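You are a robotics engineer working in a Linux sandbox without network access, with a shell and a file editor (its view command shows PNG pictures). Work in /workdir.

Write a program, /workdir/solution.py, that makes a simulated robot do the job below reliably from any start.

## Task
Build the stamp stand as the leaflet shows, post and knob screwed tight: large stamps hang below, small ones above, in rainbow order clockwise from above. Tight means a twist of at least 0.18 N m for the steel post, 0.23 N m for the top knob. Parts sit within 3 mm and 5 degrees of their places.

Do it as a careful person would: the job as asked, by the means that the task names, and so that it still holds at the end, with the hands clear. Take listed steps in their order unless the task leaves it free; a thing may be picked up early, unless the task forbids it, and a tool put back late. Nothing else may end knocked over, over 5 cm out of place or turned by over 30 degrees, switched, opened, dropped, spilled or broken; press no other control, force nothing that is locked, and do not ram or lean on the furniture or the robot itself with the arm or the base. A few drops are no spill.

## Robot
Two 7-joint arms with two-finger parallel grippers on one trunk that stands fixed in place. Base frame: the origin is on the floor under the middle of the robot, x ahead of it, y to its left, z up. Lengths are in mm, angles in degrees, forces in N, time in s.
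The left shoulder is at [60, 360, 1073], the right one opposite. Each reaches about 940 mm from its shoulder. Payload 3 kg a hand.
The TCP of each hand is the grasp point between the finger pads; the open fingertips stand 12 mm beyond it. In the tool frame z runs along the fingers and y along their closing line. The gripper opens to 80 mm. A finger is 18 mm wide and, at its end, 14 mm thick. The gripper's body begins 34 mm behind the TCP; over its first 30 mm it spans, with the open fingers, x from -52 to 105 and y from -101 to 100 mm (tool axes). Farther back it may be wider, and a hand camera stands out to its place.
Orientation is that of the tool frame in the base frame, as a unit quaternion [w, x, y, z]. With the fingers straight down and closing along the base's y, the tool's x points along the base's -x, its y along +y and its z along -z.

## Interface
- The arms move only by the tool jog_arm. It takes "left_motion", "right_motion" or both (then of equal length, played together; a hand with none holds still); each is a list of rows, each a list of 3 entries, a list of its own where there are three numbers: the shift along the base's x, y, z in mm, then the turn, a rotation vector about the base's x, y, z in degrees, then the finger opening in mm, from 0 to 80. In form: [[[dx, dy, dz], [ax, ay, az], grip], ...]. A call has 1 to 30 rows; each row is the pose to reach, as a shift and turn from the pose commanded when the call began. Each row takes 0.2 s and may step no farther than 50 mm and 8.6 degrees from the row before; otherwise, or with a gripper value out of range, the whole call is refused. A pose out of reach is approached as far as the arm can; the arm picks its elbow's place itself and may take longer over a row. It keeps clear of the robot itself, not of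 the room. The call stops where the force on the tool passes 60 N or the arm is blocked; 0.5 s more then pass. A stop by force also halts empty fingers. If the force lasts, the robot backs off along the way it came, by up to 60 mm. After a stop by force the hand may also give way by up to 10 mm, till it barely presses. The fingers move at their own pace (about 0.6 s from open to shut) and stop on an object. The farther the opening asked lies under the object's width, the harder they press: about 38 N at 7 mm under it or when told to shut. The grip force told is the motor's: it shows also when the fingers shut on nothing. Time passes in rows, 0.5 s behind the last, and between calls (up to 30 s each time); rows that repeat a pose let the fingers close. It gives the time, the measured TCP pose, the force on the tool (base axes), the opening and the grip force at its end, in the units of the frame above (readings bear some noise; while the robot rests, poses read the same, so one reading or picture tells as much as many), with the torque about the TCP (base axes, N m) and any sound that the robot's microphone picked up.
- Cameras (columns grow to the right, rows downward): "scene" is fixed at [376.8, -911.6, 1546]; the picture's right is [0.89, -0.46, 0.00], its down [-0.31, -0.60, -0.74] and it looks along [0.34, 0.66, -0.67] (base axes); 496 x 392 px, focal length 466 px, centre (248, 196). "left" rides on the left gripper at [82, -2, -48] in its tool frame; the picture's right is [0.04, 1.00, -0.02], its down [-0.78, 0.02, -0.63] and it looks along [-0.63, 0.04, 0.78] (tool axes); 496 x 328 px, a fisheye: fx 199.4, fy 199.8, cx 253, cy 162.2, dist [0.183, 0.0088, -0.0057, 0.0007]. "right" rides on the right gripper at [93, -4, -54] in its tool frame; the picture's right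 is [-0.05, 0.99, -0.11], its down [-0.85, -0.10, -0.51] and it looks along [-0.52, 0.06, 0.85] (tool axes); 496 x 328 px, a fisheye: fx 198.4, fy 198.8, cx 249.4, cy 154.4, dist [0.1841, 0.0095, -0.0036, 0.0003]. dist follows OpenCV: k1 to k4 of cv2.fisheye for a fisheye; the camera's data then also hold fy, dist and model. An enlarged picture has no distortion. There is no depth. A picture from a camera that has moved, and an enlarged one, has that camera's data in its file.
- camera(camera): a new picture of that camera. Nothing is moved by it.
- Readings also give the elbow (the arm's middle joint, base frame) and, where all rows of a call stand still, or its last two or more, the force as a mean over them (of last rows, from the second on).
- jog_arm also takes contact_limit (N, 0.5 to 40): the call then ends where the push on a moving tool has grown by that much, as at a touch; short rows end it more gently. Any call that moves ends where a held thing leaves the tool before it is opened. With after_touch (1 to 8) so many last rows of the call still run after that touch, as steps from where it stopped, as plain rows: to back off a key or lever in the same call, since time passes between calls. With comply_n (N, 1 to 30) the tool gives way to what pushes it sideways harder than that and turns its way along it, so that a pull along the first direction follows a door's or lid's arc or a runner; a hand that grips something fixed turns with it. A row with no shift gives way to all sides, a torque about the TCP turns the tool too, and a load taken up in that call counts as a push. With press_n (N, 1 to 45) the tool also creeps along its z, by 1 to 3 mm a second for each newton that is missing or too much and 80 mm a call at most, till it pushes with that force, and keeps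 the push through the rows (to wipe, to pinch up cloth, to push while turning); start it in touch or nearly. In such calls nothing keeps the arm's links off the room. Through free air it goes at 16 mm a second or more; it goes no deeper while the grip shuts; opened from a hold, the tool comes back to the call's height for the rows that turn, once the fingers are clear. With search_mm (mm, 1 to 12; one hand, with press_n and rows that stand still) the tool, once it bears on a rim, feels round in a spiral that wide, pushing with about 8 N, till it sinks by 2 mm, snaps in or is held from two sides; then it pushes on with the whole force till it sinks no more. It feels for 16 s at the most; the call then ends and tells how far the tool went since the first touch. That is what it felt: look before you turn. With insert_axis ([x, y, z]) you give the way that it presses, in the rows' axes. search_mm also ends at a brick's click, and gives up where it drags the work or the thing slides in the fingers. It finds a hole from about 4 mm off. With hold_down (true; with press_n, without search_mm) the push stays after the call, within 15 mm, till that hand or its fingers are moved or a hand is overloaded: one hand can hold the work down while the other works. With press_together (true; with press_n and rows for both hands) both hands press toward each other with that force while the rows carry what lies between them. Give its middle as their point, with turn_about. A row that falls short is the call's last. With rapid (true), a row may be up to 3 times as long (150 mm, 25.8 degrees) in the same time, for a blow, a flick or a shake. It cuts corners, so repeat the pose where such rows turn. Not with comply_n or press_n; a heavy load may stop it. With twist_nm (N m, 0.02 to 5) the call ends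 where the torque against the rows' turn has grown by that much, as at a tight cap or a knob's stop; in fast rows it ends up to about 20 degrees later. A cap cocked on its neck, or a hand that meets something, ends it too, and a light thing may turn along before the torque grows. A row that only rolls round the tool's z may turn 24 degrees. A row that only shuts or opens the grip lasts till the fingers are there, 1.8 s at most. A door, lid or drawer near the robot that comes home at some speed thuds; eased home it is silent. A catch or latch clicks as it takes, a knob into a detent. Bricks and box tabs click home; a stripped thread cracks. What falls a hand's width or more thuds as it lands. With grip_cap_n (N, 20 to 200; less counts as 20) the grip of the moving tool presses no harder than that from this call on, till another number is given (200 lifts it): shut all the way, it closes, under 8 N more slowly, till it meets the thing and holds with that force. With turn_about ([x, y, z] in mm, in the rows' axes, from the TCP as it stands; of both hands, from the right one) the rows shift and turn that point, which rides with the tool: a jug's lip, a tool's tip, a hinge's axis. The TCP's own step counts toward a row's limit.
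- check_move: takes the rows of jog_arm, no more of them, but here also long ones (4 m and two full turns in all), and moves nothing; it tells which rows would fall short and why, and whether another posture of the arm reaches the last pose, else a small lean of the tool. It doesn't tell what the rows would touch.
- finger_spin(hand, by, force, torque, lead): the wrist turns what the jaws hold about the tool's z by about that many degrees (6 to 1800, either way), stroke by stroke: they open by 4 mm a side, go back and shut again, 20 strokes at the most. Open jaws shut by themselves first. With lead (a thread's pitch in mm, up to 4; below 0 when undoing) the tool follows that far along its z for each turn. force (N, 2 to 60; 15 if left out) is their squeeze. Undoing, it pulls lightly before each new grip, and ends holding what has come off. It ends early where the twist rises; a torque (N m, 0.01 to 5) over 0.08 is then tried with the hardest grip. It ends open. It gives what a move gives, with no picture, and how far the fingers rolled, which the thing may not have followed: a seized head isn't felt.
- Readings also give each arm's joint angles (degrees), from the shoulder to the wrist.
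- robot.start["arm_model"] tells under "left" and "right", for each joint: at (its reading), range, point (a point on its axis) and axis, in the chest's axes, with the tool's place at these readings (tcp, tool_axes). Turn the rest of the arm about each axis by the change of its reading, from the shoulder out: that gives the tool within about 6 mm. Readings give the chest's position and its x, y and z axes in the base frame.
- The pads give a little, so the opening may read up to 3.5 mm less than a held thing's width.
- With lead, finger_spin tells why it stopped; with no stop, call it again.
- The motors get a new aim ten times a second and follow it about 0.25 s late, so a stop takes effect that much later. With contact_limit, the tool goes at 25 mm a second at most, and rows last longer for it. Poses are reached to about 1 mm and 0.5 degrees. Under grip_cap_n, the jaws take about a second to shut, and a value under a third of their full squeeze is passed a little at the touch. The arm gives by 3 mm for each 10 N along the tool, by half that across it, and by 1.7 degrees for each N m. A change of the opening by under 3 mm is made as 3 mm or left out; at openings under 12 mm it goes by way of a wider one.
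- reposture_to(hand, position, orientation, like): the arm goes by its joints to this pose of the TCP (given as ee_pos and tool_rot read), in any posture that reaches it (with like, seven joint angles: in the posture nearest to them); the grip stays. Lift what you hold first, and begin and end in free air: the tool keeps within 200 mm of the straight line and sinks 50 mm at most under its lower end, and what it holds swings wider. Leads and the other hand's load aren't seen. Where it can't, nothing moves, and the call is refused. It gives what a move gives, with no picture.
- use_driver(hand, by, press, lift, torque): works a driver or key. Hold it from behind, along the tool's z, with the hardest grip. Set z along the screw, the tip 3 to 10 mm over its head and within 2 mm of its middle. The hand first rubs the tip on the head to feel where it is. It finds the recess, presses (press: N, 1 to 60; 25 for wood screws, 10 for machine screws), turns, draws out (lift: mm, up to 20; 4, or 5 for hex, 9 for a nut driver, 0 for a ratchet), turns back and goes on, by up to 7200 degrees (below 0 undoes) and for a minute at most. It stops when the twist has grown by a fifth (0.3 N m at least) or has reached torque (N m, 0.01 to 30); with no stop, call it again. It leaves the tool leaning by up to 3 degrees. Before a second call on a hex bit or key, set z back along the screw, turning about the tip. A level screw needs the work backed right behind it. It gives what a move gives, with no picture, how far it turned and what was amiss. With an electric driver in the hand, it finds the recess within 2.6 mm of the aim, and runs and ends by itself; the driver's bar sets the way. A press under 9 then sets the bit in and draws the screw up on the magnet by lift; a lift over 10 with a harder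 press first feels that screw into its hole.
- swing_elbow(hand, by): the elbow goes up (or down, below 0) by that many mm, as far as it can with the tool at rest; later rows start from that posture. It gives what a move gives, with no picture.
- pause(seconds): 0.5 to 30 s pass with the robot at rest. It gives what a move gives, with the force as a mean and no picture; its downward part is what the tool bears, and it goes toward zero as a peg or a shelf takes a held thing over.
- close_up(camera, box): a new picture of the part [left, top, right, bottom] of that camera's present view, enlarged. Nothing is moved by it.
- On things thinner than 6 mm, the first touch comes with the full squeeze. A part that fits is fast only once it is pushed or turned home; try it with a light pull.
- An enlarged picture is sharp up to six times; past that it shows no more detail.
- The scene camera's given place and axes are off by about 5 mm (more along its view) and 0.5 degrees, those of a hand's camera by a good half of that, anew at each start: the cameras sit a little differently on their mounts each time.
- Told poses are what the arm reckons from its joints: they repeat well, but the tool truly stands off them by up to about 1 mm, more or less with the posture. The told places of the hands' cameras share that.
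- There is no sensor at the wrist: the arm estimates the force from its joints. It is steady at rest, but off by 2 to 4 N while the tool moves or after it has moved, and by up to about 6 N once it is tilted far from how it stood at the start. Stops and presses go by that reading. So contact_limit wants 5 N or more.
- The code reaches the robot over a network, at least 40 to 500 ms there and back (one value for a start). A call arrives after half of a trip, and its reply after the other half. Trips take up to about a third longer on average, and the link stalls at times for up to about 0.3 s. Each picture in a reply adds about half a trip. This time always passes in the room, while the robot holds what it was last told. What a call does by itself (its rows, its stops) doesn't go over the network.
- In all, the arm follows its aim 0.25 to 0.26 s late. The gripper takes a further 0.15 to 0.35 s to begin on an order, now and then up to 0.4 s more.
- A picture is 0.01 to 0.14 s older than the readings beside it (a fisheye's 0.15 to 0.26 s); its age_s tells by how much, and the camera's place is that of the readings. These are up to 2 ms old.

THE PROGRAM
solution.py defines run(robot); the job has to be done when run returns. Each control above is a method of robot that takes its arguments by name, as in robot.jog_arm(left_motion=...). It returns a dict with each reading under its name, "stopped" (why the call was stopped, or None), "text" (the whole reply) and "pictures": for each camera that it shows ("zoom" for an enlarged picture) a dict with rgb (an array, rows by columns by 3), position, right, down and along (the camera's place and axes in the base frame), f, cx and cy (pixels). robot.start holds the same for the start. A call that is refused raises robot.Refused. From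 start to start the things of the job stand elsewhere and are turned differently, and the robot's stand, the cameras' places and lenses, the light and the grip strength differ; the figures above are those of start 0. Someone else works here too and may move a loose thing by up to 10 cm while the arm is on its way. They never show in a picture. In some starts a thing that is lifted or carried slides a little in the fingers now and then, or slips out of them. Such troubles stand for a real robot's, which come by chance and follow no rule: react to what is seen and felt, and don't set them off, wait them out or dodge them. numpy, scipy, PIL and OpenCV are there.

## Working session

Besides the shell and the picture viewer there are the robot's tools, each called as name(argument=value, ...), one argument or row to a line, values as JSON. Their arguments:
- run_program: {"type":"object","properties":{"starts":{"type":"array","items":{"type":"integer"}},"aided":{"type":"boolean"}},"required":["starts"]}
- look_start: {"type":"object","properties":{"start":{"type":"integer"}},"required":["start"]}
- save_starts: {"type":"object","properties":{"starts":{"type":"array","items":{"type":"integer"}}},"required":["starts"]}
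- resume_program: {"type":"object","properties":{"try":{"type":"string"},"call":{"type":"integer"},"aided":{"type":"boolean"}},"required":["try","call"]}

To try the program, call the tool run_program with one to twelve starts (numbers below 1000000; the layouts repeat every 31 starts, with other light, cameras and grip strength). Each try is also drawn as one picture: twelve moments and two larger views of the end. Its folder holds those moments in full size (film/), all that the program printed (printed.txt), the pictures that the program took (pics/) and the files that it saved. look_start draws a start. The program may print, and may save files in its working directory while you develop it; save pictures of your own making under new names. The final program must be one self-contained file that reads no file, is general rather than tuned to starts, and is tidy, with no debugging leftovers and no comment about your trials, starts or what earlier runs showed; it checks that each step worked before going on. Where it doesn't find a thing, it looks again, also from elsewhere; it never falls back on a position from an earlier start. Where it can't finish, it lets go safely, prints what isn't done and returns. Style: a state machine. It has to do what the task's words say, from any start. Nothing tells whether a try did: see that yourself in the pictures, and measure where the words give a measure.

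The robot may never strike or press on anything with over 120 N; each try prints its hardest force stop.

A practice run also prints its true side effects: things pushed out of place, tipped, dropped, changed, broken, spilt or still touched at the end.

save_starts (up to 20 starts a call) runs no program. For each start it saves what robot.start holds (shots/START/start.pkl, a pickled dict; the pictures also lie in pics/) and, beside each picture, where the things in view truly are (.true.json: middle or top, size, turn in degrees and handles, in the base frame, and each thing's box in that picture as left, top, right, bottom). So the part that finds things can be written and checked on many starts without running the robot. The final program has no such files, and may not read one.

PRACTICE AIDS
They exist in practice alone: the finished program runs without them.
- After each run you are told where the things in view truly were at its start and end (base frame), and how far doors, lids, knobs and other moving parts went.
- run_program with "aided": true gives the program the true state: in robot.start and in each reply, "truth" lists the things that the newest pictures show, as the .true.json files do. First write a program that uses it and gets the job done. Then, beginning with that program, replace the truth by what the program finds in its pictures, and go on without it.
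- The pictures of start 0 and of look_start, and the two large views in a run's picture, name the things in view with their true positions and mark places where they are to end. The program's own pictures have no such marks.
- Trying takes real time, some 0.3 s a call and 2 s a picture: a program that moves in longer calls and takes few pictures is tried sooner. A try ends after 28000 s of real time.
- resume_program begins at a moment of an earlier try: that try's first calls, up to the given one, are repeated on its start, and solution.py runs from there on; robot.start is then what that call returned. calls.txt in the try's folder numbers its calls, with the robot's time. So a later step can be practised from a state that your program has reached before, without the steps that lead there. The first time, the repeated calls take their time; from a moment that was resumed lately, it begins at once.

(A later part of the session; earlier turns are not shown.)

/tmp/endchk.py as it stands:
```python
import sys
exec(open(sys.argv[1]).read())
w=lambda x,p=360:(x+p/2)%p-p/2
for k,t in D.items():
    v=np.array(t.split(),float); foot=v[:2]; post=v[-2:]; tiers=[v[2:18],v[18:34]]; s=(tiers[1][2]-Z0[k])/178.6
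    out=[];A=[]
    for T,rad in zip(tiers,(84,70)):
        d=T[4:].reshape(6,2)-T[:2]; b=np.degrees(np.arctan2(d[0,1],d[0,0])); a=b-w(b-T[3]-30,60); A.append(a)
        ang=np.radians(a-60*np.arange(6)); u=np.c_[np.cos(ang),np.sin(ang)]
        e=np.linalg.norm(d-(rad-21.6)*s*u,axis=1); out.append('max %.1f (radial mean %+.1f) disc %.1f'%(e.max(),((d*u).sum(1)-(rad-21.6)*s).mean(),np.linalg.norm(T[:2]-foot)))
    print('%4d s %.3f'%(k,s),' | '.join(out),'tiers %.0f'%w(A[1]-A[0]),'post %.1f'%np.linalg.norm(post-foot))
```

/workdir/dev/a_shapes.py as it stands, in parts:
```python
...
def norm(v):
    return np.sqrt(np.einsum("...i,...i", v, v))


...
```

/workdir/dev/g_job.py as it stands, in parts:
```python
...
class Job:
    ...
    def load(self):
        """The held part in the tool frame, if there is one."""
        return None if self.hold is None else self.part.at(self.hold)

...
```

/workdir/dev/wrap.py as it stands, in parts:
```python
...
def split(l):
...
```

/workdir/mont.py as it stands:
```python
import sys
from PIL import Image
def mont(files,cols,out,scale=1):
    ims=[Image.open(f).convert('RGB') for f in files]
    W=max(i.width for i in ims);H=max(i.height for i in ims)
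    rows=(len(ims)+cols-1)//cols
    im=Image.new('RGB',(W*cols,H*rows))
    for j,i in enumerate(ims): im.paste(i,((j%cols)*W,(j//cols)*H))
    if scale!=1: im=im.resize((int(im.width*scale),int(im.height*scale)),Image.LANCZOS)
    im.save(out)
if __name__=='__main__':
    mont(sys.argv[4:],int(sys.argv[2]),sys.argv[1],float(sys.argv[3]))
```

run_program(
  starts=[140,141,142,143,144,145,146,147,148,149,150,151],
)

```text
start 140: the program ran to its end; ended at 1191 s after 663 calls; force stops 0; side effects: none; picture: runs/047_start140/film.png
truly, at the start (base frame, mm): stamp stand foot middle [517.0, -199.0, 794.0], turned -90.0 degrees; large slotted disc middle [469.0, -25.0, 749.0], turned -80.0 degrees; large red stamp middle [642.0, -587.0, 776.0], turned 97.0 degrees; large orange stamp middle [617.0, -466.0, 776.0], turned 29.0 degrees; large yellow stamp middle [430.0, -322.0, 776.0], turned -76.0 degrees; large green stamp middle [589.0, -344.0, 776.0], turned 154.0 degrees; large blue stamp middle [432.0, -451.0, 776.0], turned 12.0 degrees; large purple stamp middle [392.0, -525.0, 776.0], turned -163.0 degrees; small slotted disc middle [531.0, -711.0, 749.0], turned 73.0 degrees; small red stamp middle [704.0, -559.0, 776.0], turned 34.0 degrees; small orange stamp middle [487.0, -441.0, 776.0], turned 143.0 degrees; small yellow stamp middle [410.0, -268.0, 776.0], turned -102.0 degrees; small green stamp middle [496.0, -372.0, 776.0], turned 145.0 degrees; small blue stamp middle [391.0, -163.0, 776.0], turned -27.0 degrees; small purple stamp middle [743.0, -486.0, 776.0], turned 32.0 degrees; steel post middle [604.0, 16.0, 806.0], turned -10.0 degrees
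truly, at the end (base frame, mm): stamp stand foot middle [522.0, -201.0, 794.0], turned -153.0 degrees; large slotted disc middle [522.0, -202.0, 828.0], turned -160.0 degrees; large red stamp middle [542.0, -258.0, 811.0], turned 88.0 degrees; large orange stamp middle [485.0, -248.0, 811.0], turned 67.0 degrees; large yellow stamp middle [464.0, -192.0, 811.0], turned -170.0 degrees; large green stamp middle [503.0, -146.0, 811.0], turned 35.0 degrees; large blue stamp middle [560.0, -156.0, 811.0], turned 147.0 degrees; large purple stamp middle [582.0, -212.0, 811.0], turned 163.0 degrees; small slotted disc middle [522.0, -202.0, 922.0], turned 140.0 degrees; small red stamp middle [538.0, -244.0, 905.0], turned 156.0 degrees; small orange stamp middle [493.0, -236.0, 905.0], turned -155.0 degrees; small yellow stamp middle [478.0, -193.0, 905.0], turned -160.0 degrees; small green stamp middle [506.0, -158.0, 905.0], turned -175.0 degrees; small blue stamp middle [551.0, -167.0, 905.0], turned -97.0 degrees; small purple stamp middle [568.0, -208.0, 905.0], turned 107.0 degrees; steel post middle [522.0, -201.0, 889.0], turned 129.0 degrees
The stamp stand is built.

start 141: the program ran to its end; ended at 1192 s after 645 calls; force stops 0; side effects: none; picture: runs/047_start141/film.png
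truly, at the start (base frame, mm): stamp stand foot middle [624.0, -125.0, 811.0], turned -73.0 degrees; large slotted disc middle [468.0, 63.0, 765.0], turned 127.0 degrees; large red stamp middle [499.0, -417.0, 793.0], turned -93.0 degrees; large orange stamp middle [757.0, -512.0, 793.0], turned -133.0 degrees; large yellow stamp middle [871.0, -335.0, 793.0], turned -102.0 degrees; large green stamp middle [525.0, -222.0, 793.0], turned 4.0 degrees; large blue stamp middle [500.0, -339.0, 793.0], turned 60.0 degrees; large purple stamp middle [585.0, -299.0, 793.0], turned 168.0 degrees; small slotted disc middle [618.0, -506.0, 765.0], turned 79.0 degrees; small red stamp middle [579.0, -380.0, 793.0], turned -27.0 degrees; small orange stamp middle [677.0, -377.0, 793.0], turned 83.0 degrees; small yellow stamp middle [792.0, -389.0, 793.0], turned -161.0 degrees; small green stamp middle [713.0, -318.0, 793.0], turned 118.0 degrees; small blue stamp middle [480.0, -219.0, 793.0], turned -130.0 degrees; small purple stamp middle [722.0, -263.0, 793.0], turned 51.0 degrees; steel post middle [592.0, 114.0, 823.0], turned 81.0 degrees
truly, at the end (base frame, mm): stamp stand foot middle [621.0, -124.0, 811.0], turned 83.0 degrees; large slotted disc middle [621.0, -124.0, 846.0], turned -88.0 degrees; large red stamp middle [561.0, -126.0, 828.0], turned -19.0 degrees; large orange stamp middle [588.0, -73.0, 828.0], turned -178.0 degrees; large yellow stamp middle [647.0, -70.0, 828.0], turned 46.0 degrees; large green stamp middle [680.0, -120.0, 828.0], turned 175.0 degrees; large blue stamp middle [653.0, -174.0, 828.0], turned -106.0 degrees; large purple stamp middle [594.0, -177.0, 828.0], turned -21.0 degrees; small slotted disc middle [620.0, -124.0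, 942.0], turned 92.0 degrees; small red stamp middle [572.0, -126.0, 924.0], turned -25.0 degrees; small orange stamp middle [596.0, -85.0, 924.0], turned -167.0 degrees; small yellow stamp middle [642.0, -82.0, 924.0], turned -109.0 degrees; small green stamp middle [667.0, -123.0, 924.0], turned -71.0 degrees; small blue stamp middle [645.0, -164.0, 924.0], turned -30.0 degrees; small purple stamp middle [598.0, -165.0, 924.0], turned 65.0 degrees; steel post middle [621.0, -124.0, 907.0], turned 77.0 degrees
Recovering: things have moved near the knob.
The stamp stand is built.

start 142: the program ran to its end; ended at 1243 s after 745 calls; force stops 0; side effects: none; picture: runs/047_start142/film.png
truly, at the start (base frame, mm): stamp stand foot middle [777.0, 9.0, 796.0], turned -104.0 degrees; large slotted disc middle [698.0, 238.0, 752.0], turned -104.0 degrees; large red stamp middle [842.0, -172.0, 778.0], turned 147.0 degrees; large orange stamp middle [634.0, -195.0, 778.0], turned 119.0 degrees; large yellow stamp middle [714.0, -155.0, 778.0], turned 4.0 degrees; large green stamp middle [828.0, -110.0, 778.0], turned -178.0 degrees; large blue stamp middle [635.0, -86.0, 778.0], turned -150.0 degrees; large purple stamp middle [780.0, -143.0, 778.0], turned -171.0 degrees; small slotted disc middle [697.0, -474.0, 752.0], turned -164.0 degrees; small red stamp middle [679.0, 27.0, 778.0], turned 162.0 degrees; small orange stamp middle [838.0, -313.0, 778.0], turned -157.0 degrees; small yellow stamp middle [857.0, -216.0, 778.0], turned 102.0 degrees; small green stamp middle [766.0, -221.0, 778.0], turned 42.0 degrees; small blue stamp middle [760.0, -291.0, 778.0], turned -110.0 degrees; small purple stamp middle [666.0, -308.0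, 778.0], turned 23.0 degrees; steel post middle [835.0, 273.0, 807.0], turned -70.0 degrees
truly, at the end (base frame, mm): stamp stand foot middle [756.0, 85.0, 796.0], turned -2.0 degrees; large slotted disc middle [755.0, 84.0, 828.0], turned -75.0 degrees; large red stamp middle [770.0, 140.0, 812.0], turned 18.0 degrees; large orange stamp middle [810.0, 100.0, 812.0], turned -69.0 degrees; large yellow stamp middle [796.0, 45.0, 812.0], turned 152.0 degrees; large green stamp middle [741.0, 28.0, 812.0], turned -92.0 degrees; large blue stamp middle [700.0, 69.0, 812.0], turned -50.0 degrees; large purple stamp middle [715.0, 124.0, 812.0], turned 132.0 degrees; small slotted disc middle [756.0, 84.0, 919.0], turned 165.0 degrees; small red stamp middle [767.0, 127.0, 903.0], turned 21.0 degrees; small orange stamp middle [798.0, 95.0, 903.0], turned 14.0 degrees; small yellow stamp middle [788.0, 53.0, 903.0], turned -147.0 degrees; small green stamp middle [745.0, 41.0, 903.0], turned 81.0 degrees; small blue stamp middle [713.0, 72.0, 903.0], turned -82.0 degrees; small purple stamp middle [724.0, 115.0, 903.0], turned 2.0 degrees; steel post middle [756.0, 85.0, 887.0], turned -100.0 degrees
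The stamp stand is built.

start 143: the program ran to its end; ended at 1114 s after 659 calls; force stops 0; side effects: none; picture: runs/047_start143/film.png
truly, at the start (base frame, mm): stamp stand foot middle [653.0, -270.0, 800.0], turned -89.0 degrees; large slotted disc middle [517.0, 55.0, 755.0], turned 84.0 degrees; large red stamp middle [740.0, -532.0, 782.0], turned 18.0 degrees; large orange stamp middle [539.0, -610.0, 782.0], turned -121.0 degrees; large yellow stamp middle [604.0, -83.0, 782.0], turned 180.0 degrees; large green stamp middle [528.0, -439.0, 782.0], turned 162.0 degrees; large blue stamp middle [497.0, -322.0, 782.0], turned 35.0 degrees; large purple stamp middle [662.0, -449.0, 782.0], turned 88.0 degrees; small slotted disc middle [586.0, -731.0, 755.0], turned -173.0 degrees; small red stamp middle [707.0, -572.0, 782.0], turned 145.0 degrees; small orange stamp middle [608.0, -393.0, 782.0], turned -165.0 degrees; small yellow stamp middle [518.0, -125.0, 782.0], turned -37.0 degrees; small green stamp middle [584.0, -542.0, 782.0], turned -105.0 degrees; small blue stamp middle [603.0, -464.0, 782.0], turned -166.0 degrees; small purple stamp middle [519.0, -272.0, 782.0], turned -84.0 degrees; steel post middle [684.0, -10.0, 812.0], turned 115.0 degrees
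truly, at the end (base frame, mm): stamp stand foot middle [652.0, -270.0, 800.0], turned -120.0 degrees; large slotted disc middle [652.0, -269.0, 834.0], turned 10.0 degrees; large red stamp middle [662.0, -327.0, 817.0], turned 57.0 degrees; large orange stamp middle [606.0, -308.0, 817.0], turned -70.0 degrees; large yellow stamp middle [596.0, -249.0, 817.0], turned 100.0 degrees; large green stamp middle [642.0, -212.0, 817.0], turned 142.0 degrees; large blue stamp middle [696.0, -231.0, 817.0], turned 15.0 degrees; large purple stamp middle [706.0, -290.0, 817.0], turned 122.0 degrees; small slotted disc middle [651.0, -271.0, 928.0], turned -110.0 degrees; small red stamp middle [658.0, -315.0, 910.0], turned -79.0 degrees; small orange stamp middle [616.0, -299.0, 910.0], turned 162.0 degrees; small yellow stamp middle [608.0, -254.0, 910.0], turned 13.0 degrees; small green stamp middle [644.0, -226.0, 910.0], turned -160.0 degrees; small blue stamp middle [687.0, -241.0, 910.0], turned -149.0 degrees; small purple stamp middle [694.0, -286.0, 910.0], turned 64.0 degrees; steel post middle [652.0, -270.0, 894.0], turned -114.0 degrees
Recovering: the right hand lost its hold.
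The stamp stand is built.

start 144: the program ran to its end; ended at 1594 s after 796 calls; force stops 0; side effects: none; picture: runs/047_start144/film.png
truly, at the start (base frame, mm): stamp stand foot middle [509.0, -317.0, 802.0], turned 95.0 degrees; large slotted disc middle [580.0, -94.0, 752.0], turned -96.0 degrees; large red stamp middle [825.0, -610.0, 782.0], turned -85.0 degrees; large orange stamp middle [688.0, -505.0, 782.0], turned -88.0 degrees; large yellow stamp middle [607.0, -571.0, 782.0], turned -71.0 degrees; large green stamp middle [456.0, -510.0, 782.0], turned 20.0 degrees; large blue stamp middle [515.0, -495.0, 782.0], turned -79.0 degrees; large purple stamp middle [551.0, -564.0, 782.0], turned -102.0 degrees; small slotted disc middle [648.0, -716.0, 752.0], turned -11.0 degrees; small red stamp middle [622.0, -503.0, 782.0], turned -15.0 degrees; small orange stamp middle [710.0, -264.0, 782.0], turned -103.0 degrees; small yellow stamp middle [496.0, -550.0, 782.0], turned 67.0 degrees; small green stamp middle [455.0, -581.0, 782.0], turned 27.0 degrees; small blue stamp middle [518.0, -635.0, 782.0], turned -133.0 degrees; small purple stamp middle [468.0, -452.0, 782.0], turned -107.0 degrees; steel post middle [715.0, -51.0, 815.0], turned 157.0 degrees
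truly, at the end (base frame, mm): stamp stand foot middle [505.0, -312.0, 802.0], turned 30.0 degrees; large slotted disc middle [504.0, -312.0, 839.0], turned 167.0 degrees; large red stamp middle [491.0, -376.0, 820.0], turned -44.0 degrees; large orange stamp middle [441.0, -332.0, 820.0], turned -96.0 degrees; large yellow stamp middle [455.0, -267.0, 820.0], turned -55.0 degrees; large green stamp middle [518.0, -246.0, 820.0], turned 16.0 degrees; large blue stamp middle [568.0, -291.0, 820.0], turned 141.0 degrees; large purple stamp middle [553.0, -357.0, 820.0], turned -168.0 degrees; small slotted disc middle [505.0, -312.0, 944.0], turned 47.0 degrees; small red stamp middle [494.0, -362.0, 925.0], turned 63.0 degrees; small orange stamp middle [456.0, -327.0, 925.0], turned -98.0 degrees; small yellow stamp middle [467.0, -276.0, 925.0], turned 48.0 degrees; small green stamp middle [517.0, -261.0, 925.0], turned -16.0 degrees; small blue stamp middle [554.0, -295.0, 925.0], turned 89.0 degrees; small purple stamp middle [543.0, -346.0, 925.0], turned -31.0 degrees; steel post middle [505.0, -312.0, 907.0], turned -26.0 degrees
Recovering: the right hand lost its hold.
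Recovering: the right hand lost its hold.
Recovering: the knob didn't go onto its stud.
Recovering: the knob didn't go onto its stud.
The stamp stand is built.

start 145: the program ran to its end; ended at 1224 s after 689 calls; force stops 0; side effects: none; picture: runs/047_start145/film.png
truly, at the start (base frame, mm): stamp stand foot middle [683.0, -99.0, 811.0], turned -111.0 degrees; large slotted disc middle [545.0, 106.0, 765.0], turned -79.0 degrees; large red stamp middle [547.0, -212.0, 792.0], turned -87.0 degrees; large orange stamp middle [656.0, -479.0, 792.0], turned -97.0 degrees; large yellow stamp middle [654.0, -278.0, 792.0], turned 143.0 degrees; large green stamp middle [759.0, -329.0, 792.0], turned 160.0 degrees; large blue stamp middle [713.0, -209.0, 792.0], turned -67.0 degrees; large purple stamp middle [627.0, -352.0, 792.0], turned -104.0 degrees; small slotted disc middle [891.0, -481.0, 765.0], turned -134.0 degrees; small red stamp middle [607.0, -219.0, 792.0], turned -165.0 degrees; small orange stamp middle [540.0, -82.0, 792.0], turned -109.0 degrees; small yellow stamp middle [709.0, -529.0, 792.0], turned -25.0 degrees; small green stamp middle [904.0, -301.0, 792.0], turned 125.0 degrees; small blue stamp middle [710.0, -355.0, 792.0], turned -153.0 degrees; small purple stamp middle [488.0, -86.0, 792.0], turned 22.0 degrees; steel post middle [687.0, 188.0, 823.0], turned 70.0 degrees
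truly, at the end (base frame, mm): stamp stand foot middle [700.0, -99.0, 811.0], turned -39.0 degrees; large slotted disc middle [700.0, -99.0, 846.0], turned -38.0 degrees; large red stamp middle [676.0, -44.0, 828.0], turned -166.0 degrees; large orange stamp middle [736.0, -51.0, 828.0], turned 137.0 degrees; large yellow stamp middle [760.0, -107.0, 828.0], turned -69.0 degrees; large green stamp middle [722.0, -156.0, 828.0], turned -76.0 degrees; large blue stamp middle [664.0, -147.0, 828.0], turned -110.0 degrees; large purple stamp middle [640.0, -92.0, 828.0], turned -135.0 degrees; small slotted disc middle [700.0, -99.0, 942.0], turned -158.0 degrees; small red stamp middle [681.0, -57.0, 924.0], turned 104.0 degrees; small orange stamp middle [728.0, -63.0, 924.0], turned 147.0 degrees; small yellow stamp middle [748.0, -107.0, 924.0], turned -34.0 degrees; small green stamp middle [719.0, -142.0, 924.0], turned 166.0 degrees; small blue stamp middle [671.0, -136.0, 924.0], turned -99.0 degrees; small purple stamp middle [653.0, -94.0, 924.0], turned -22.0 degrees; steel post middle [700.0, -99.0, 908.0], turned -85.0 degrees
The stamp stand is built.

start 146: the program ran to its end; ended at 1553 s after 844 calls; force stops 0; side effects: none; picture: runs/047_start146/film.png
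truly, at the start (base frame, mm): stamp stand foot middle [383.0, -242.0, 802.0], turned 72.0 degrees; large slotted disc middle [442.0, -30.0, 754.0], turned -108.0 degrees; large red stamp middle [371.0, -358.0, 782.0], turned 148.0 degrees; large orange stamp middle [500.0, -532.0, 782.0], turned 74.0 degrees; large yellow stamp middle [463.0, -429.0, 782.0], turned -149.0 degrees; large green stamp middle [362.0, -422.0, 782.0], turned 120.0 degrees; large blue stamp middle [522.0, -442.0, 782.0], turned -112.0 degrees; large purple stamp middle [424.0, -515.0, 782.0], turned 42.0 degrees; small slotted disc middle [427.0, -660.0, 754.0], turned -122.0 degrees; small red stamp middle [482.0, -345.0, 782.0], turned 49.0 degrees; small orange stamp middle [310.0, -491.0, 782.0], turned 74.0 degrees; small yellow stamp middle [520.0, -285.0, 782.0], turned 4.0 degrees; small green stamp middle [497.0, -192.0, 782.0], turned -7.0 degrees; small blue stamp middle [602.0, -552.0, 782.0], turned -138.0 degrees; small purple stamp middle [352.0, -487.0, 782.0], turned -159.0 degrees; steel post middle [571.0, -14.0, 814.0], turned 150.0 degrees
truly, at the end (base frame, mm): stamp stand foot middle [381.0, -242.0, 802.0], turned 65.0 degrees; large slotted disc middle [381.0, -241.0, 838.0], turned -133.0 degrees; large red stamp middle [427.0, -284.0, 819.0], turned 121.0 degrees; large orange stamp middle [366.0, -303.0, 819.0], turned -52.0 degrees; large yellow stamp middle [321.0, -259.0, 819.0], turned 130.0 degrees; large green stamp middle [335.0, -198.0, 819.0], turned -123.0 degrees; large blue stamp middle [396.0, -180.0, 819.0], turned -68.0 degrees; large purple stamp middle [442.0, -223.0, 819.0], turned 35.0 degrees; small slotted disc middle [381.0,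 -242.0, 939.0], turned -133.0 degrees; small red stamp middle [417.0, -276.0, 920.0], turned -32.0 degrees; small orange stamp middle [369.0, -289.0, 920.0], turned -28.0 degrees; small yellow stamp middle [334.0, -255.0, 920.0], turned -122.0 degrees; small green stamp middle [346.0, -209.0, 920.0], turned 76.0 degrees; small blue stamp middle [393.0, -193.0, 920.0], turned 107.0 degrees; small purple stamp middle [428.0, -228.0, 920.0], turned -152.0 degrees; steel post middle [381.0, -242.0, 903.0], turned -158.0 degrees
Recovering: the left hand lost its hold.
Recovering: things have moved near the large blue stamp.
Not done: the large blue stamp is off its place; the large orange stamp is off its place; the large yellow stamp is off its place.

start 147: the program ran to its end; ended at 1189 s after 694 calls; force stops 0; side effects: none; picture: runs/047_start147/film.png
truly, at the start (base frame, mm): stamp stand foot middle [501.0, -298.0, 798.0], turned -113.0 degrees; large slotted disc middle [408.0, -61.0, 749.0], turned -152.0 degrees; large red stamp middle [347.0, -288.0, 778.0], turned -163.0 degrees; large orange stamp middle [651.0, -606.0, 778.0], turned -35.0 degrees; large yellow stamp middle [340.0, -224.0, 778.0], turned 76.0 degrees; large green stamp middle [271.0, -458.0, 778.0], turned -86.0 degrees; large blue stamp middle [463.0, -431.0, 778.0], turned -8.0 degrees; large purple stamp middle [419.0, -518.0, 778.0], turned 2.0 degrees; small slotted disc middle [487.0, -742.0, 749.0], turned -178.0 degrees; small red stamp middle [377.0, -682.0, 778.0], turned 48.0 degrees; small orange stamp middle [526.0, -425.0, 778.0], turned 16.0 degrees; small yellow stamp middle [514.0, -616.0, 778.0], turned 102.0 degrees; small green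 stamp middle [348.0, -355.0, 778.0], turned -101.0 degrees; small blue stamp middle [382.0, -607.0, 778.0], turned -150.0 degrees; small purple stamp middle [279.0, -602.0, 778.0], turned -127.0 degrees; steel post middle [557.0, -64.0, 811.0], turned -71.0 degrees
truly, at the end (base frame, mm): stamp stand foot middle [502.0, -301.0, 798.0], turned -54.0 degrees; large slotted disc middle [502.0, -301.0, 835.0], turned -134.0 degrees; large red stamp middle [563.0, -282.0, 816.0], turned 95.0 degrees; large orange stamp middle [550.0, -345.0, 816.0], turned 66.0 degrees; large yellow stamp middle [488.0, -364.0, 816.0], turned -169.0 degrees; large green stamp middle [440.0, -321.0, 816.0], turned 100.0 degrees; large blue stamp middle [455.0, -258.0, 816.0], turned 177.0 degrees; large purple stamp middle [516.0, -238.0, 816.0], turned 54.0 degrees; small slotted disc middle [502.0, -301.0, 937.0], turned 166.0 degrees; small red stamp middle [550.0, -287.0, 918.0], turned -20.0 degrees; small orange stamp middle [539.0, -336.0, 918.0], turned 80.0 degrees; small yellow stamp middle [491.0, -350.0, 918.0], turned -157.0 degrees; small green stamp middle [453.0, -316.0, 918.0], turned -170.0 degrees; small blue stamp middle [464.0, -267.0, 918.0], turned -157.0 degrees; small purple stamp middle [512.0, -251.0, 918.0], turned 20.0 degrees; steel post middle [502.0, -301.0, 900.0], turned -175.0 degrees
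The stamp stand is built.

start 148: the program ran to its end; ended at 1096 s after 599 calls; force stops 0; side effects: none; picture: runs/047_start148/film.png
truly, at the start (base frame, mm): stamp stand foot middle [577.0, -398.0, 798.0], turned -81.0 degrees; large slotted disc middle [518.0, -144.0, 752.0], turned -2.0 degrees; large red stamp middle [704.0, -758.0, 779.0], turned -49.0 degrees; large orange stamp middle [489.0, -604.0, 779.0], turned 69.0 degrees; large yellow stamp middle [480.0, -671.0, 779.0], turned -43.0 degrees; large green stamp middle [435.0, -468.0, 779.0], turned 87.0 degrees; large blue stamp middle [626.0, -641.0, 779.0], turned 178.0 degrees; large purple stamp middle [373.0, -706.0, 779.0], turned 84.0 degrees; small slotted disc middle [471.0, -792.0, 752.0], turned -21.0 degrees; small red stamp middle [492.0, -550.0, 779.0], turned -113.0 degrees; small orange stamp middle [419.0, -596.0, 779.0], turned 11.0 degrees; small yellow stamp middle [742.0, -692.0, 779.0], turned 123.0 degrees; small green stamp middle [561.0, -539.0, 779.0], turned -28.0 degrees; small blue stamp middle [422.0, -535.0, 779.0], turned 14.0 degrees; small purple stamp middle [432.0, -305.0, 779.0], turned 122.0 degrees; steel post middle [665.0, -156.0, 809.0], turned 52.0 degrees
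truly, at the end (base frame, mm): stamp stand foot middle [577.0, -397.0, 798.0], turned -83.0 degrees; large slotted disc middle [577.0, -397.0, 831.0], turned -35.0 degrees; large red stamp middle [601.0, -451.0, 814.0], turned 90.0 degrees; large orange stamp middle [543.0, -445.0, 814.0], turned -164.0 degrees; large yellow stamp middle [518.0, -392.0, 814.0], turned -24.0 degrees; large green stamp middle [552.0, -344.0, 814.0], turned -13.0 degrees; large blue stamp middle [612.0, -349.0, 814.0], turned 113.0 degrees; large purple stamp middle [637.0, -404.0, 814.0], turned 91.0 degrees; small slotted disc middle [577.0, -397.0, 926.0], turned 25.0 degrees; small red stamp middle [596.0, -439.0, 909.0], turned 26.0 degrees; small orange stamp middle [549.0, -435.0, 909.0], turned 101.0 degrees; small yellow stamp middle [530.0, -393.0, 909.0], turned 82.0 degrees; small green stamp middle [558.0, -356.0, 909.0], turned -140.0 degrees; small blue stamp middle [604.0, -360.0, 909.0], turned 68.0 degrees; small purple stamp middle [623.0, -401.0, 909.0], turned 141.0 degrees; steel post middle [577.0, -397.0, 892.0], turned 175.0 degrees
The stamp stand is built.

start 149: the program ran to its end; ended at 1121 s after 630 calls; force stops 0; side effects: none; picture: runs/047_start149/film.png
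truly, at the start (base frame, mm): stamp stand foot middle [663.0, -89.0, 810.0], turned -84.0 degrees; large slotted disc middle [503.0, 133.0, 765.0], turned 157.0 degrees; large red stamp middle [812.0, -359.0, 792.0], turned 9.0 degrees; large orange stamp middle [580.0, -144.0, 792.0], turned -174.0 degrees; large yellow stamp middle [709.0, -252.0, 792.0], turned 78.0 degrees; large green stamp middle [496.0, -42.0, 792.0], turned -73.0 degrees; large blue stamp middle [731.0, -166.0, 792.0], turned -56.0 degrees; large purple stamp middle [955.0, -270.0, 792.0], turned -177.0 degrees; small slotted disc middle [695.0, -465.0, 765.0], turned -108.0 degrees; small red stamp middle [911.0, -351.0, 792.0], turned -123.0 degrees; small orange stamp middle [636.0, -194.0, 792.0], turned 17.0 degrees; small yellow stamp middle [610.0, -248.0, 792.0], turned -81.0 degrees; small green stamp middle [575.0, -283.0, 792.0], turned 13.0 degrees; small blue stamp middle [713.0, -306.0, 792.0], turned -94.0 degrees; small purple stamp middle [777.0, -265.0, 792.0], turned -161.0 degrees; steel post middle [666.0, 202.0, 822.0], turned -140.0 degrees
truly, at the end (base frame, mm): stamp stand foot middle [665.0, -92.0, 810.0], turned -166.0 degrees; large slotted disc middle [664.0, -92.0, 844.0], turned 47.0 degrees; large red stamp middle [651.0, -149.0, 826.0], turned 38.0 degrees; large orange stamp middle [606.0, -110.0, 826.0], turned 178.0 degrees; large yellow stamp middle [622.0, -51.0, 826.0], turned -13.0 degrees; large green stamp middle [677.0, -34.0, 826.0], turned -128.0 degrees; large blue stamp middle [720.0, -74.0, 826.0], turned 46.0 degrees; large purple stamp middle [707.0, -132.0, 826.0], turned -149.0 degrees; small slotted disc middle [664.0, -92.0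, 938.0], turned -74.0 degrees; small red stamp middle [654.0, -136.0, 921.0], turned -95.0 degrees; small orange stamp middle [620.0, -105.0, 921.0], turned -26.0 degrees; small yellow stamp middle [631.0, -59.0, 921.0], turned -161.0 degrees; small green stamp middle [676.0, -46.0, 921.0], turned 41.0 degrees; small blue stamp middle [710.0, -79.0, 921.0], turned -67.0 degrees; small purple stamp middle [698.0, -124.0, 921.0], turned -38.0 degrees; steel post middle [665.0, -92.0, 904.0], turned -80.0 degrees
The stamp stand is built.

start 150: the program ran to its end; ended at 1075 s after 638 calls; force stops 0; side effects: none; picture: runs/047_start150/film.png
truly, at the start (base frame, mm): stamp stand foot middle [555.0, -200.0, 806.0], turned 24.0 degrees; large slotted disc middle [455.0, 141.0, 756.0], turned -163.0 degrees; large red stamp middle [413.0, -42.0, 786.0], turned -146.0 degrees; large orange stamp middle [548.0, -420.0, 786.0], turned -68.0 degrees; large yellow stamp middle [719.0, -489.0, 786.0], turned 168.0 degrees; large green stamp middle [616.0, -587.0, 786.0], turned 62.0 degrees; large blue stamp middle [493.0, -334.0, 786.0], turned -175.0 degrees; large purple stamp middle [415.0, -169.0, 786.0], turned -35.0 degrees; small slotted disc middle [457.0, -623.0, 756.0], turned -176.0 degrees; small red stamp middle [604.0, -412.0, 786.0], turned 8.0 degrees; small orange stamp middle [525.0, -20.0, 786.0], turned -43.0 degrees; small yellow stamp middle [437.0, -324.0, 786.0], turned -76.0 degrees; small green stamp middle [394.0, -239.0, 786.0], turned 150.0 degrees; small blue stamp middle [395.0, -293.0, 786.0], turned -139.0 degrees; small purple stamp middle [429.0, -445.0, 786.0], turned -160.0 degrees; steel post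 middle [591.0, 87.0, 818.0], turned -168.0 degrees
truly, at the end (base frame, mm): stamp stand foot middle [554.0, -200.0, 806.0], turned 27.0 degrees; large slotted disc middle [554.0, -200.0, 843.0], turned 171.0 degrees; large red stamp middle [606.0, -241.0, 824.0], turned -174.0 degrees; large orange stamp middle [544.0, -264.0, 824.0], turned 13.0 degrees; large yellow stamp middle [494.0, -223.0, 824.0], turned 176.0 degrees; large green stamp middle [505.0, -158.0, 824.0], turned 45.0 degrees; large blue stamp middle [565.0, -135.0, 824.0], turned 98.0 degrees; large purple stamp middle [616.0, -177.0, 824.0], turned 177.0 degrees; small slotted disc middle [555.0, -200.0, 946.0], turned -129.0 degrees; small red stamp middle [594.0, -230.0, 927.0], turned 147.0 degrees; small orange stamp middle [547.0, -249.0, 927.0], turned -11.0 degrees; small yellow stamp middle [507.0, -217.0, 927.0], turned -67.0 degrees; small green stamp middle [516.0, -168.0, 927.0], turned 136.0 degrees; small blue stamp middle [563.0, -150.0, 927.0], turned 133.0 degrees; small purple stamp middle [602.0, -181.0, 927.0], turned -126.0 degrees; steel post middle [554.0, -200.0, 909.0], turned -70.0 degrees
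The stamp stand is built.

start 151: the program ran to its end; ended at 1352 s after 861 calls; force stops 0; side effects: none; picture: runs/047_start151/film.png
truly, at the start (base frame, mm): stamp stand foot middle [369.0, -248.0, 801.0], turned -155.0 degrees; large slotted disc middle [383.0, -41.0, 752.0], turned -7.0 degrees; large red stamp middle [399.0, -466.0, 781.0], turned -86.0 degrees; large orange stamp middle [266.0, -380.0, 781.0], turned 130.0 degrees; large yellow stamp middle [288.0, -616.0, 781.0], turned 57.0 degrees; large green stamp middle [338.0, -515.0, 781.0], turned 29.0 degrees; large blue stamp middle [399.0, -678.0, 781.0], turned 115.0 degrees; large purple stamp middle [234.0, -608.0, 781.0], turned -131.0 degrees; small slotted disc middle [441.0, -817.0, 752.0], turned 146.0 degrees; small red stamp middle [313.0, -443.0, 781.0], turned 98.0 degrees; small orange stamp middle [360.0, -392.0, 781.0], turned -110.0 degrees; small yellow stamp middle [257.0, -746.0, 781.0], turned 26.0 degrees; small green stamp middle [479.0, -394.0, 781.0], turned -178.0 degrees; small blue stamp middle [312.0, -382.0, 781.0], turned -60.0 degrees; small purple stamp middle [438.0, -416.0, 781.0], turned -157.0 degrees; steel post middle [526.0, -73.0, 813.0], turned -25.0 degrees
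truly, at the end (base frame, mm): stamp stand foot middle [368.0, -252.0, 801.0], turned 136.0 degrees; large slotted disc middle [368.0, -251.0, 837.0], turned -95.0 degrees; large red stamp middle [395.0, -310.0, 818.0], turned 149.0 degrees; large orange stamp middle [331.0, -305.0, 818.0], turned -77.0 degrees; large yellow stamp middle [305.0, -246.0, 818.0], turned -8.0 degrees; large green stamp middle [342.0, -193.0, 818.0], turned -158.0 degrees; large blue stamp middle [406.0, -199.0, 818.0], turned -178.0 degrees; large purple stamp middle [431.0, -257.0, 818.0], turned -149.0 degrees; small slotted disc middle [368.0, -252.0, 938.0], turned -35.0 degrees; small red stamp middle [390.0, -297.0, 920.0], turned 68.0 degrees; small orange stamp middle [339.0, -291.0, 920.0], turned -176.0 degrees; small yellow stamp middle [319.0, -247.0, 920.0], turned -135.0 degrees; small green stamp middle [347.0, -207.0, 920.0], turned -49.0 degrees; small blue stamp middle [398.0, -210.0, 920.0], turned 55.0 degrees; small purple stamp middle [419.0, -256.0, 920.0], turned -175.0 degrees; steel post middle [368.0, -252.0, 902.0], turned 70.0 degrees
Recovering: the left arm has no way to the large orange stamp.
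Recovering: the left arm has no way to the large orange stamp.
Recovering: the left arm has no way to the large orange stamp.
Recovering: the left arm has no way to the large orange stamp.
Recovering: the left arm has no way to the large orange stamp.
Recovering: the left arm has no way to the large orange stamp.
Recovering: the left arm has no way to the large orange stamp.
Recovering: the left arm has no way to the large orange stamp.
Recovering: the left arm has no way to the large orange stamp.
Recovering: the left arm has no way to the large orange stamp.
Recovering: the left arm has no way to the large orange stamp.
Recovering: the left arm has no way to the large orange stamp.
Recovering: the left arm has no way to the large orange stamp.
Recovering: the left arm has no way to the large orange stamp.
The stamp stand is built.
```

```bash
cd /workdir; cp solution.py solution_047_good.py; rm -rf dev_bak_047; cp -r dev dev_bak_047; cat > /tmp/end47.py <<'E'
import numpy as np
D={
140:"522 -201 522 -202 828 -160 542 -258 485 -248 464 -192 503 -146 560 -156 582 -212 522 -202 922 140 538 -244 493 -236 478 -193 506 -158 551 -167 568 -208 522 -201",
141:"621 -124 621 -124 846 -88 561 -126 588 -73 647 -70 680 -120 653 -174 594 -177 620 -124 942 92 572 -126 596 -85 642 -82 667 -123 645 -164 598 -165 621 -124",
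142:"756 85 755 84 828 -75 770 140 810 100 796 45 741 28 700 69 715 124 756 84 919 165 767 127 798 95 788 53 745 41 713 72 724 115 756 85",
143:"652 -270 652 -269 834 10 662 -327 606 -308 596 -249 642 -212 696 -231 706 -290 651 -271 928 -110 658 -315 616 -299 608 -254 644 -226 687 -241 694 -286 652 -270",
144:"505 -312 504 -312 839 167 491 -376 441 -332 455 -267 518 -246 568 -291 553 -357 505 -312 944 47 494 -362 456 -327 467 -276 517 -261 554 -295 543 -346 505 -312",
145:"700 -99 700 -99 846 -38 676 -44 736 -51 760 -107 722 -156 664 -147 640 -92 700 -99 942 -158 681 -57 728 -63 748 -107 719 -142 671 -136 653 -94 700 -99",
146:"381 -242 381 -241 838 -133 427 -284 366 -303 321 -259 335 -198 396 -180 442 -223 381 -242 939 -133 417 -276 369 -289 334 -255 346 -209 393 -193 428 -228 381 -242",
147:"502 -301 502 -301 835 -134 563 -282 550 -345 488 -364 440 -321 455 -258 516 -238 502 -301 937 166 550 -287 539 -336 491 -350 453 -316 464 -267 512 -251 502 -301",
148:"577 -397 577 -397 831 -35 601 -451 543 -445 518 -392 552 -344 612 -349 637 -404 577 -397 926 25 596 -439 549 -435 530 -393 558 -356 604 -360 623 -401 577 -397",
149:"665 -92 664 -92 844 47 651 -149 606 -110 622 -51 677 -34 720 -74 707 -132 664 -92 938 -74 654 -136 620 -105 631 -59 676 -46 710 -79 698 -124 665 -92",
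150:"554 -200 554 -200 843 171 606 -241 544 -264 494 -223 505 -158 565 -135 616 -177 555 -200 946 -129 594 -230 547 -249 507 -217 516 -168 563 -150 602 -181 554 -200",
151:"368 -252 368 -251 837 -95 395 -310 331 -305 305 -246 342 -193 406 -199 431 -257 368 -252 938 -35 390 -297 339 -291 319 -247 347 -207 398 -210 419 -256 368 -252"}
Z0={140:749,141:765,142:752,143:755,144:752,145:765,146:754,147:749,148:752,149:765,150:756,151:752}
E
python3 /tmp/endchk.py /tmp/end47.py; cp /tmp/endchk.py dev/; L=$(ls runs/047_start146/pics/*_zoom.png | awk -F/ '{split($NF,a,"_"); print a[1]+0, $0}' | sort -n | tail -3 | cut -d' ' -f2); python3 mont.py /tmp/m.png 3 1 $L
```

```text
 140 s 0.969 max 1.9 (radial mean -1.0) disc 1.0 | max 2.3 (radial mean -1.4) disc 1.0 tiers 0 post 0.0
 141 s 0.991 max 3.4 (radial mean -2.1) disc 0.0 | max 2.2 (radial mean -1.0) disc 1.0 tiers -0 post 0.0
 142 s 0.935 max 2.3 (radial mean -1.2) disc 1.4 | max 1.9 (radial mean -0.9) disc 1.0 tiers 0 post 0.0
 143 s 0.969 max 2.8 (radial mean -1.7) disc 1.0 | max 2.5 (radial mean -1.3) disc 1.4 tiers 0 post 0.0
 144 s 1.075 max 2.5 (radial mean -0.5) disc 1.0 | max 1.9 (radial mean -0.4) disc 0.0 tiers 0 post 0.0
 145 s 0.991 max 2.5 (radial mean -1.5) disc 0.0 | max 2.7 (radial mean -1.0) disc 0.0 tiers 0 post 0.0
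 146 s 1.036 max 2.0 (radial mean -1.5) disc 1.0 | max 2.0 (radial mean -1.1) disc 0.0 tiers 0 post 0.0
 147 s 1.053 max 2.6 (radial mean -1.2) disc 0.0 | max 2.4 (radial mean -0.2) disc 0.0 tiers 0 post 0.0
 148 s 0.974 max 2.2 (radial mean -1.5) disc 0.0 | max 2.0 (radial mean -0.9) disc 0.0 tiers 0 post 0.0
 149 s 0.969 max 2.2 (radial mean -1.3) disc 1.0 | max 2.0 (radial mean -0.3) disc 1.0 tiers -1 post 0.0
 150 s 1.064 max 2.6 (radial mean -1.1) disc 0.0 | max 2.6 (radial mean -1.2) disc 1.0 tiers 0 post 0.0
 151 s 1.041 max 1.9 (radial mean -0.9) disc 1.0 | max 2.3 (radial mean -0.3) disc 0.0 tiers 0 post 0.0
```

View /tmp/m.png

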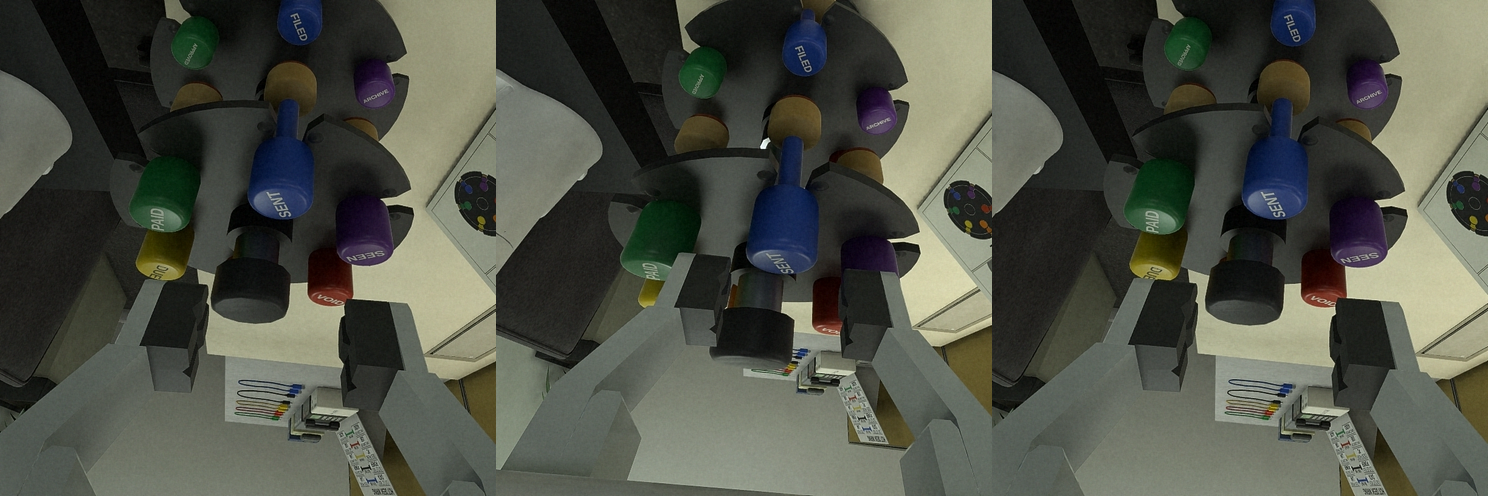

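```bash
cd /workdir; ls shots | tr '\n' ' '; ls shots/17 shots/17/pics; python3 - <<'E'
import json,glob
f=glob.glob('/workdir/shots/17/**/*scene*.true.json',recursive=True)[0]; d=json.load(open(f))
L=d if isinstance(d,list) else d.get('things',d)
for t in L:
    if 'disc' in t['name'] or 'foot' in t['name'] or 'post' in t['name'] or 'red' in t['name']: print(t)
E
sed -n 152,172p dev/a_shapes.py
```

```text
0 1 10 11 12 13 14 15 16 17 18 19 2 20 21 22 23 24 25 26 27 3 4 5 6 7 8 9 shots/17:
pics
start.pkl

shots/17/pics:
000_left.json
000_left.png
000_left.true.json
000_right.json
000_right.png
000_right.true.json
000_scene.json
000_scene.png
000_scene.true.json
{'name': 'stamp stand foot', 'centre': [624.0, -125.0, 811.0], 'size': [133.0, 133.0, 108.0], 'yaw': -73.0, 'tilt': 0, 'foot_top_z': [758.0, 865.0], 'box': [235, 174, 263, 213]}
{'name': 'large slotted disc', 'centre': [468.0, 63.0, 765.0], 'size': [165.0, 163.0, 16.0], 'yaw': 127.0, 'tilt': 0, 'foot_top_z': [758.0, 773.0], 'box': [161, 169, 205, 195]}
{'name': 'large red stamp', 'centre': [499.0, -417.0, 793.0], 'size': [35.0, 35.0, 71.0], 'yaw': -93.0, 'tilt': 0, 'foot_top_z': [758.0, 828.0], 'box': [231, 244, 243, 268]}
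{'name': 'small slotted disc', 'centre': [618.0, -506.0, 765.0], 'size': [137.0, 136.0, 16.0], 'yaw': 79.0, 'tilt': 0, 'foot_top_z': [758.0, 773.0], 'box': [263, 257, 311, 292]}
{'name': 'small red stamp', 'centre': [579.0, -380.0, 793.0], 'size': [24.0, 24.0, 71.0], 'yaw': -27.0, 'tilt': 0, 'foot_top_z': [758.0, 828.0], 'box': [254, 230, 262, 253]}
{'name': 'steel post', 'centre': [592.0, 114.0, 823.0], 'size': [24.0, 24.0, 108.0], 'yaw': 81.0, 'tilt': 0, 'foot_top_z': [769.0, 877.0]}
KEY_PIECE = {"foot": 0, "post": 2, "knob": 1, "large disc": 0, "small disc": 0, "large stamp": 2, "small stamp": 2}
GRIP_PIECE = {**KEY_PIECE, "foot": 1, "large disc": 1, "small disc": 1}


def disc_outline(radius):
    """Points on the rim and in the six slots of a disc, with the outward normal at each."""
    seat = radius - SEAT_DEPTH
    lip = np.array([np.sqrt(radius ** 2 - MOUTH_HALF ** 2), MOUTH_HALF, 0])
    throat = np.array([radius - MOUTH_DEPTH, SLOT_HALF, 0])
    half = [(seat * X + SLOT_HALF * heading(a), -heading(a)) for a in (165.0, 135.0, 105.0)]
    half += [(x * X + SLOT_HALF * Y, -Y) for x in np.linspace(seat + 2, throat[0] - 1.5, 4)]
    half += [((lip + throat) / 2, unit(np.cross(lip - throat, Z)))]
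    half += [(radius * heading(a), heading(a)) for a in np.linspace(bearing(lip) + 2, 28.5, 7)]
    half = np.array(half)
    slot = np.concatenate([half, half * [1, -1, 1]])
    whole = np.concatenate([slot @ turn(Z * 60 * k).T for k in range(6)])
    return whole[:, 0], whole[:, 1]


class Part:
    """One part of the kit, with the pose that it is believed to have.
```

save_starts(
  starts=[28,29,30],
)

```text
shots/28: start.pkl, pics/000_scene.true.json, pics/000_right.true.json, pics/000_left.true.json
shots/29: start.pkl, pics/000_scene.true.json, pics/000_right.true.json, pics/000_left.true.json
shots/30: start.pkl, pics/000_scene.true.json, pics/000_right.true.json, pics/000_left.true.json
```

```bash
cd /workdir; cat > dev/endchk.py <<'E'
import sys,json,glob
exec(open(sys.argv[1]).read())
w=lambda x,p=360:(x+p/2)%p-p/2
def scale(k):
    S={}
    for f in glob.glob(f'/workdir/shots/{k%31}/pics/*.true.json'):
        d=json.load(open(f))
        for t in (d if isinstance(d,list) else d.get('things',d)): S[t['name']]=t['size']
    return (S['large slotted disc'][0]+S['small slotted disc'][0]+S['stamp stand foot'][0])/(168+140+136)
for k,t in D.items():
    v=np.array(t.split(),float); foot=v[:2]; post=v[-2:]; tiers=[v[2:18],v[18:34]]; s=scale(k)
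    out=[];A=[]
    for T,rad in zip(tiers,(84,70)):
        d=T[4:].reshape(6,2)-T[:2]; b=np.degrees(np.arctan2(d[0,1],d[0,0])); a=b-w(b-T[3]-30,60); A.append(a)
        ang=np.radians(a-60*np.arange(6)); u=np.c_[np.cos(ang),np.sin(ang)]; r=(d*u).sum(1)
        e=np.linalg.norm(d-(rad-21.6)*s*u,axis=1); out.append('max %.1f r/s %.1f..%.1f side %.1f disc %.1f'%(e.max(),r.min()/s,r.max()/s,abs(d[:,0]*u[:,1]-d[:,1]*u[:,0]).max(),np.linalg.norm(T[:2]-foot)))
    print('%4d s %.3f'%(k,s),' | '.join(out),'tiers %.0f'%w(A[1]-A[0]))
E
python3 dev/endchk.py /tmp/end45.py; python3 dev/endchk.py /tmp/end47.py; cp /tmp/end4?.py dev/
```

```text
  28 s 0.935 max 2.4 r/s 60.7..62.6 side 1.9 disc 0.0 | max 2.0 r/s 47.0..48.2 side 1.5 disc 0.0 tiers 0
  29 s 1.079 max 1.8 r/s 60.8..63.2 side 1.4 disc 0.0 | max 1.4 r/s 47.6..48.9 side 1.3 disc 0.0 tiers 1
  30 s 0.964 max 2.3 r/s 60.8..63.6 side 2.0 disc 1.0 | max 1.7 r/s 46.7..48.8 side 0.6 disc 1.0 tiers 0
  82 s 1.070 max 2.4 r/s 60.8..62.4 side 1.7 disc 1.4 | max 1.8 r/s 47.2..49.9 side 0.9 disc 1.4 tiers 0
 115 s 1.029 max 1.4 r/s 62.1..63.3 side 1.4 disc 1.0 | max 1.8 r/s 47.4..48.8 side 1.7 disc 1.0 tiers 1
 119 s 1.054 max 1.6 r/s 61.2..63.1 side 1.6 disc 1.4 | max 1.4 r/s 47.6..49.0 side 1.2 disc 1.4 tiers -1
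 109 s 0.962 max 1.8 r/s 61.1..62.8 side 1.3 disc 0.0 | max 1.4 r/s 47.0..49.0 side 1.1 disc 0.0 tiers -1
 112 s 0.957 max 1.5 r/s 62.0..63.2 side 1.4 disc 1.0 | max 2.1 r/s 46.9..49.1 side 1.7 disc 0.0 tiers -1
 120 s 1.036 max 2.2 r/s 60.5..62.8 side 2.1 disc 1.0 | max 1.1 r/s 47.5..49.5 side 0.9 disc 1.0 tiers 1
  95 s 1.043 max 2.3 r/s 60.3..62.6 side 0.7 disc 0.0 | max 2.0 r/s 46.5..48.9 side 1.1 disc 1.0 tiers 0
  99 s 1.000 max 1.8 r/s 61.0..63.1 side 1.1 disc 1.0 | max 1.8 r/s 47.4..49.0 side 1.7 disc 0.0 tiers -1
 106 s 0.923 max 1.5 r/s 61.1..62.3 side 0.9 disc 0.0 | max 2.0 r/s 47.0..49.1 side 1.5 disc 1.0 tiers -1
 140 s 0.962 max 1.6 r/s 61.2..63.2 side 1.3 disc 1.0 | max 2.1 r/s 46.5..48.7 side 2.1 disc 1.0 tiers 0
 141 s 0.980 max 2.8 r/s 60.3..62.0 side 2.4 disc 0.0 | max 1.7 r/s 46.7..49.0 side 0.6 disc 1.0 tiers -0
 142 s 0.928 max 1.9 r/s 61.0..62.5 side 1.4 disc 1.4 | max 1.5 r/s 46.8..48.1 side 0.7 disc 1.0 tiers 0
 143 s 0.957 max 2.2 r/s 60.5..63.0 side 1.3 disc 1.0 | max 1.9 r/s 46.5..49.0 side 1.3 disc 1.4 tiers 0
 144 s 1.070 max 2.3 r/s 61.0..63.1 side 1.7 disc 1.0 | max 1.9 r/s 47.7..49.0 side 1.9 disc 0.0 tiers 0
 145 s 0.986 max 2.3 r/s 60.8..61.9 side 1.6 disc 0.0 | max 2.5 r/s 46.2..49.3 side 1.9 disc 0.0 tiers 0
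 146 s 1.029 max 1.7 r/s 60.9..62.0 side 0.9 disc 1.0 | max 1.7 r/s 46.7..49.0 side 1.3 disc 0.0 tiers 0
 147 s 1.045 max 2.3 r/s 60.9..62.3 side 2.1 disc 0.0 | max 2.4 r/s 47.8..49.0 side 2.4 disc 0.0 tiers 0
 148 s 0.971 max 2.0 r/s 60.4..62.2 side 1.7 disc 0.0 | max 1.8 r/s 46.6..48.6 side 1.1 disc 0.0 tiers 0
 149 s 0.964 max 2.0 r/s 60.6..63.0 side 1.3 disc 1.0 | max 1.8 r/s 46.8..49.6 side 0.9 disc 1.0 tiers -1
 150 s 1.054 max 2.2 r/s 61.0..62.8 side 1.8 disc 0.0 | max 2.2 r/s 46.7..48.3 side 1.3 disc 1.0 tiers 0
 151 s 1.036 max 1.5 r/s 61.0..63.2 side 1.3 disc 1.0 | max 2.1 r/s 46.9..49.8 side 1.4 disc 0.0 tiers 0
```

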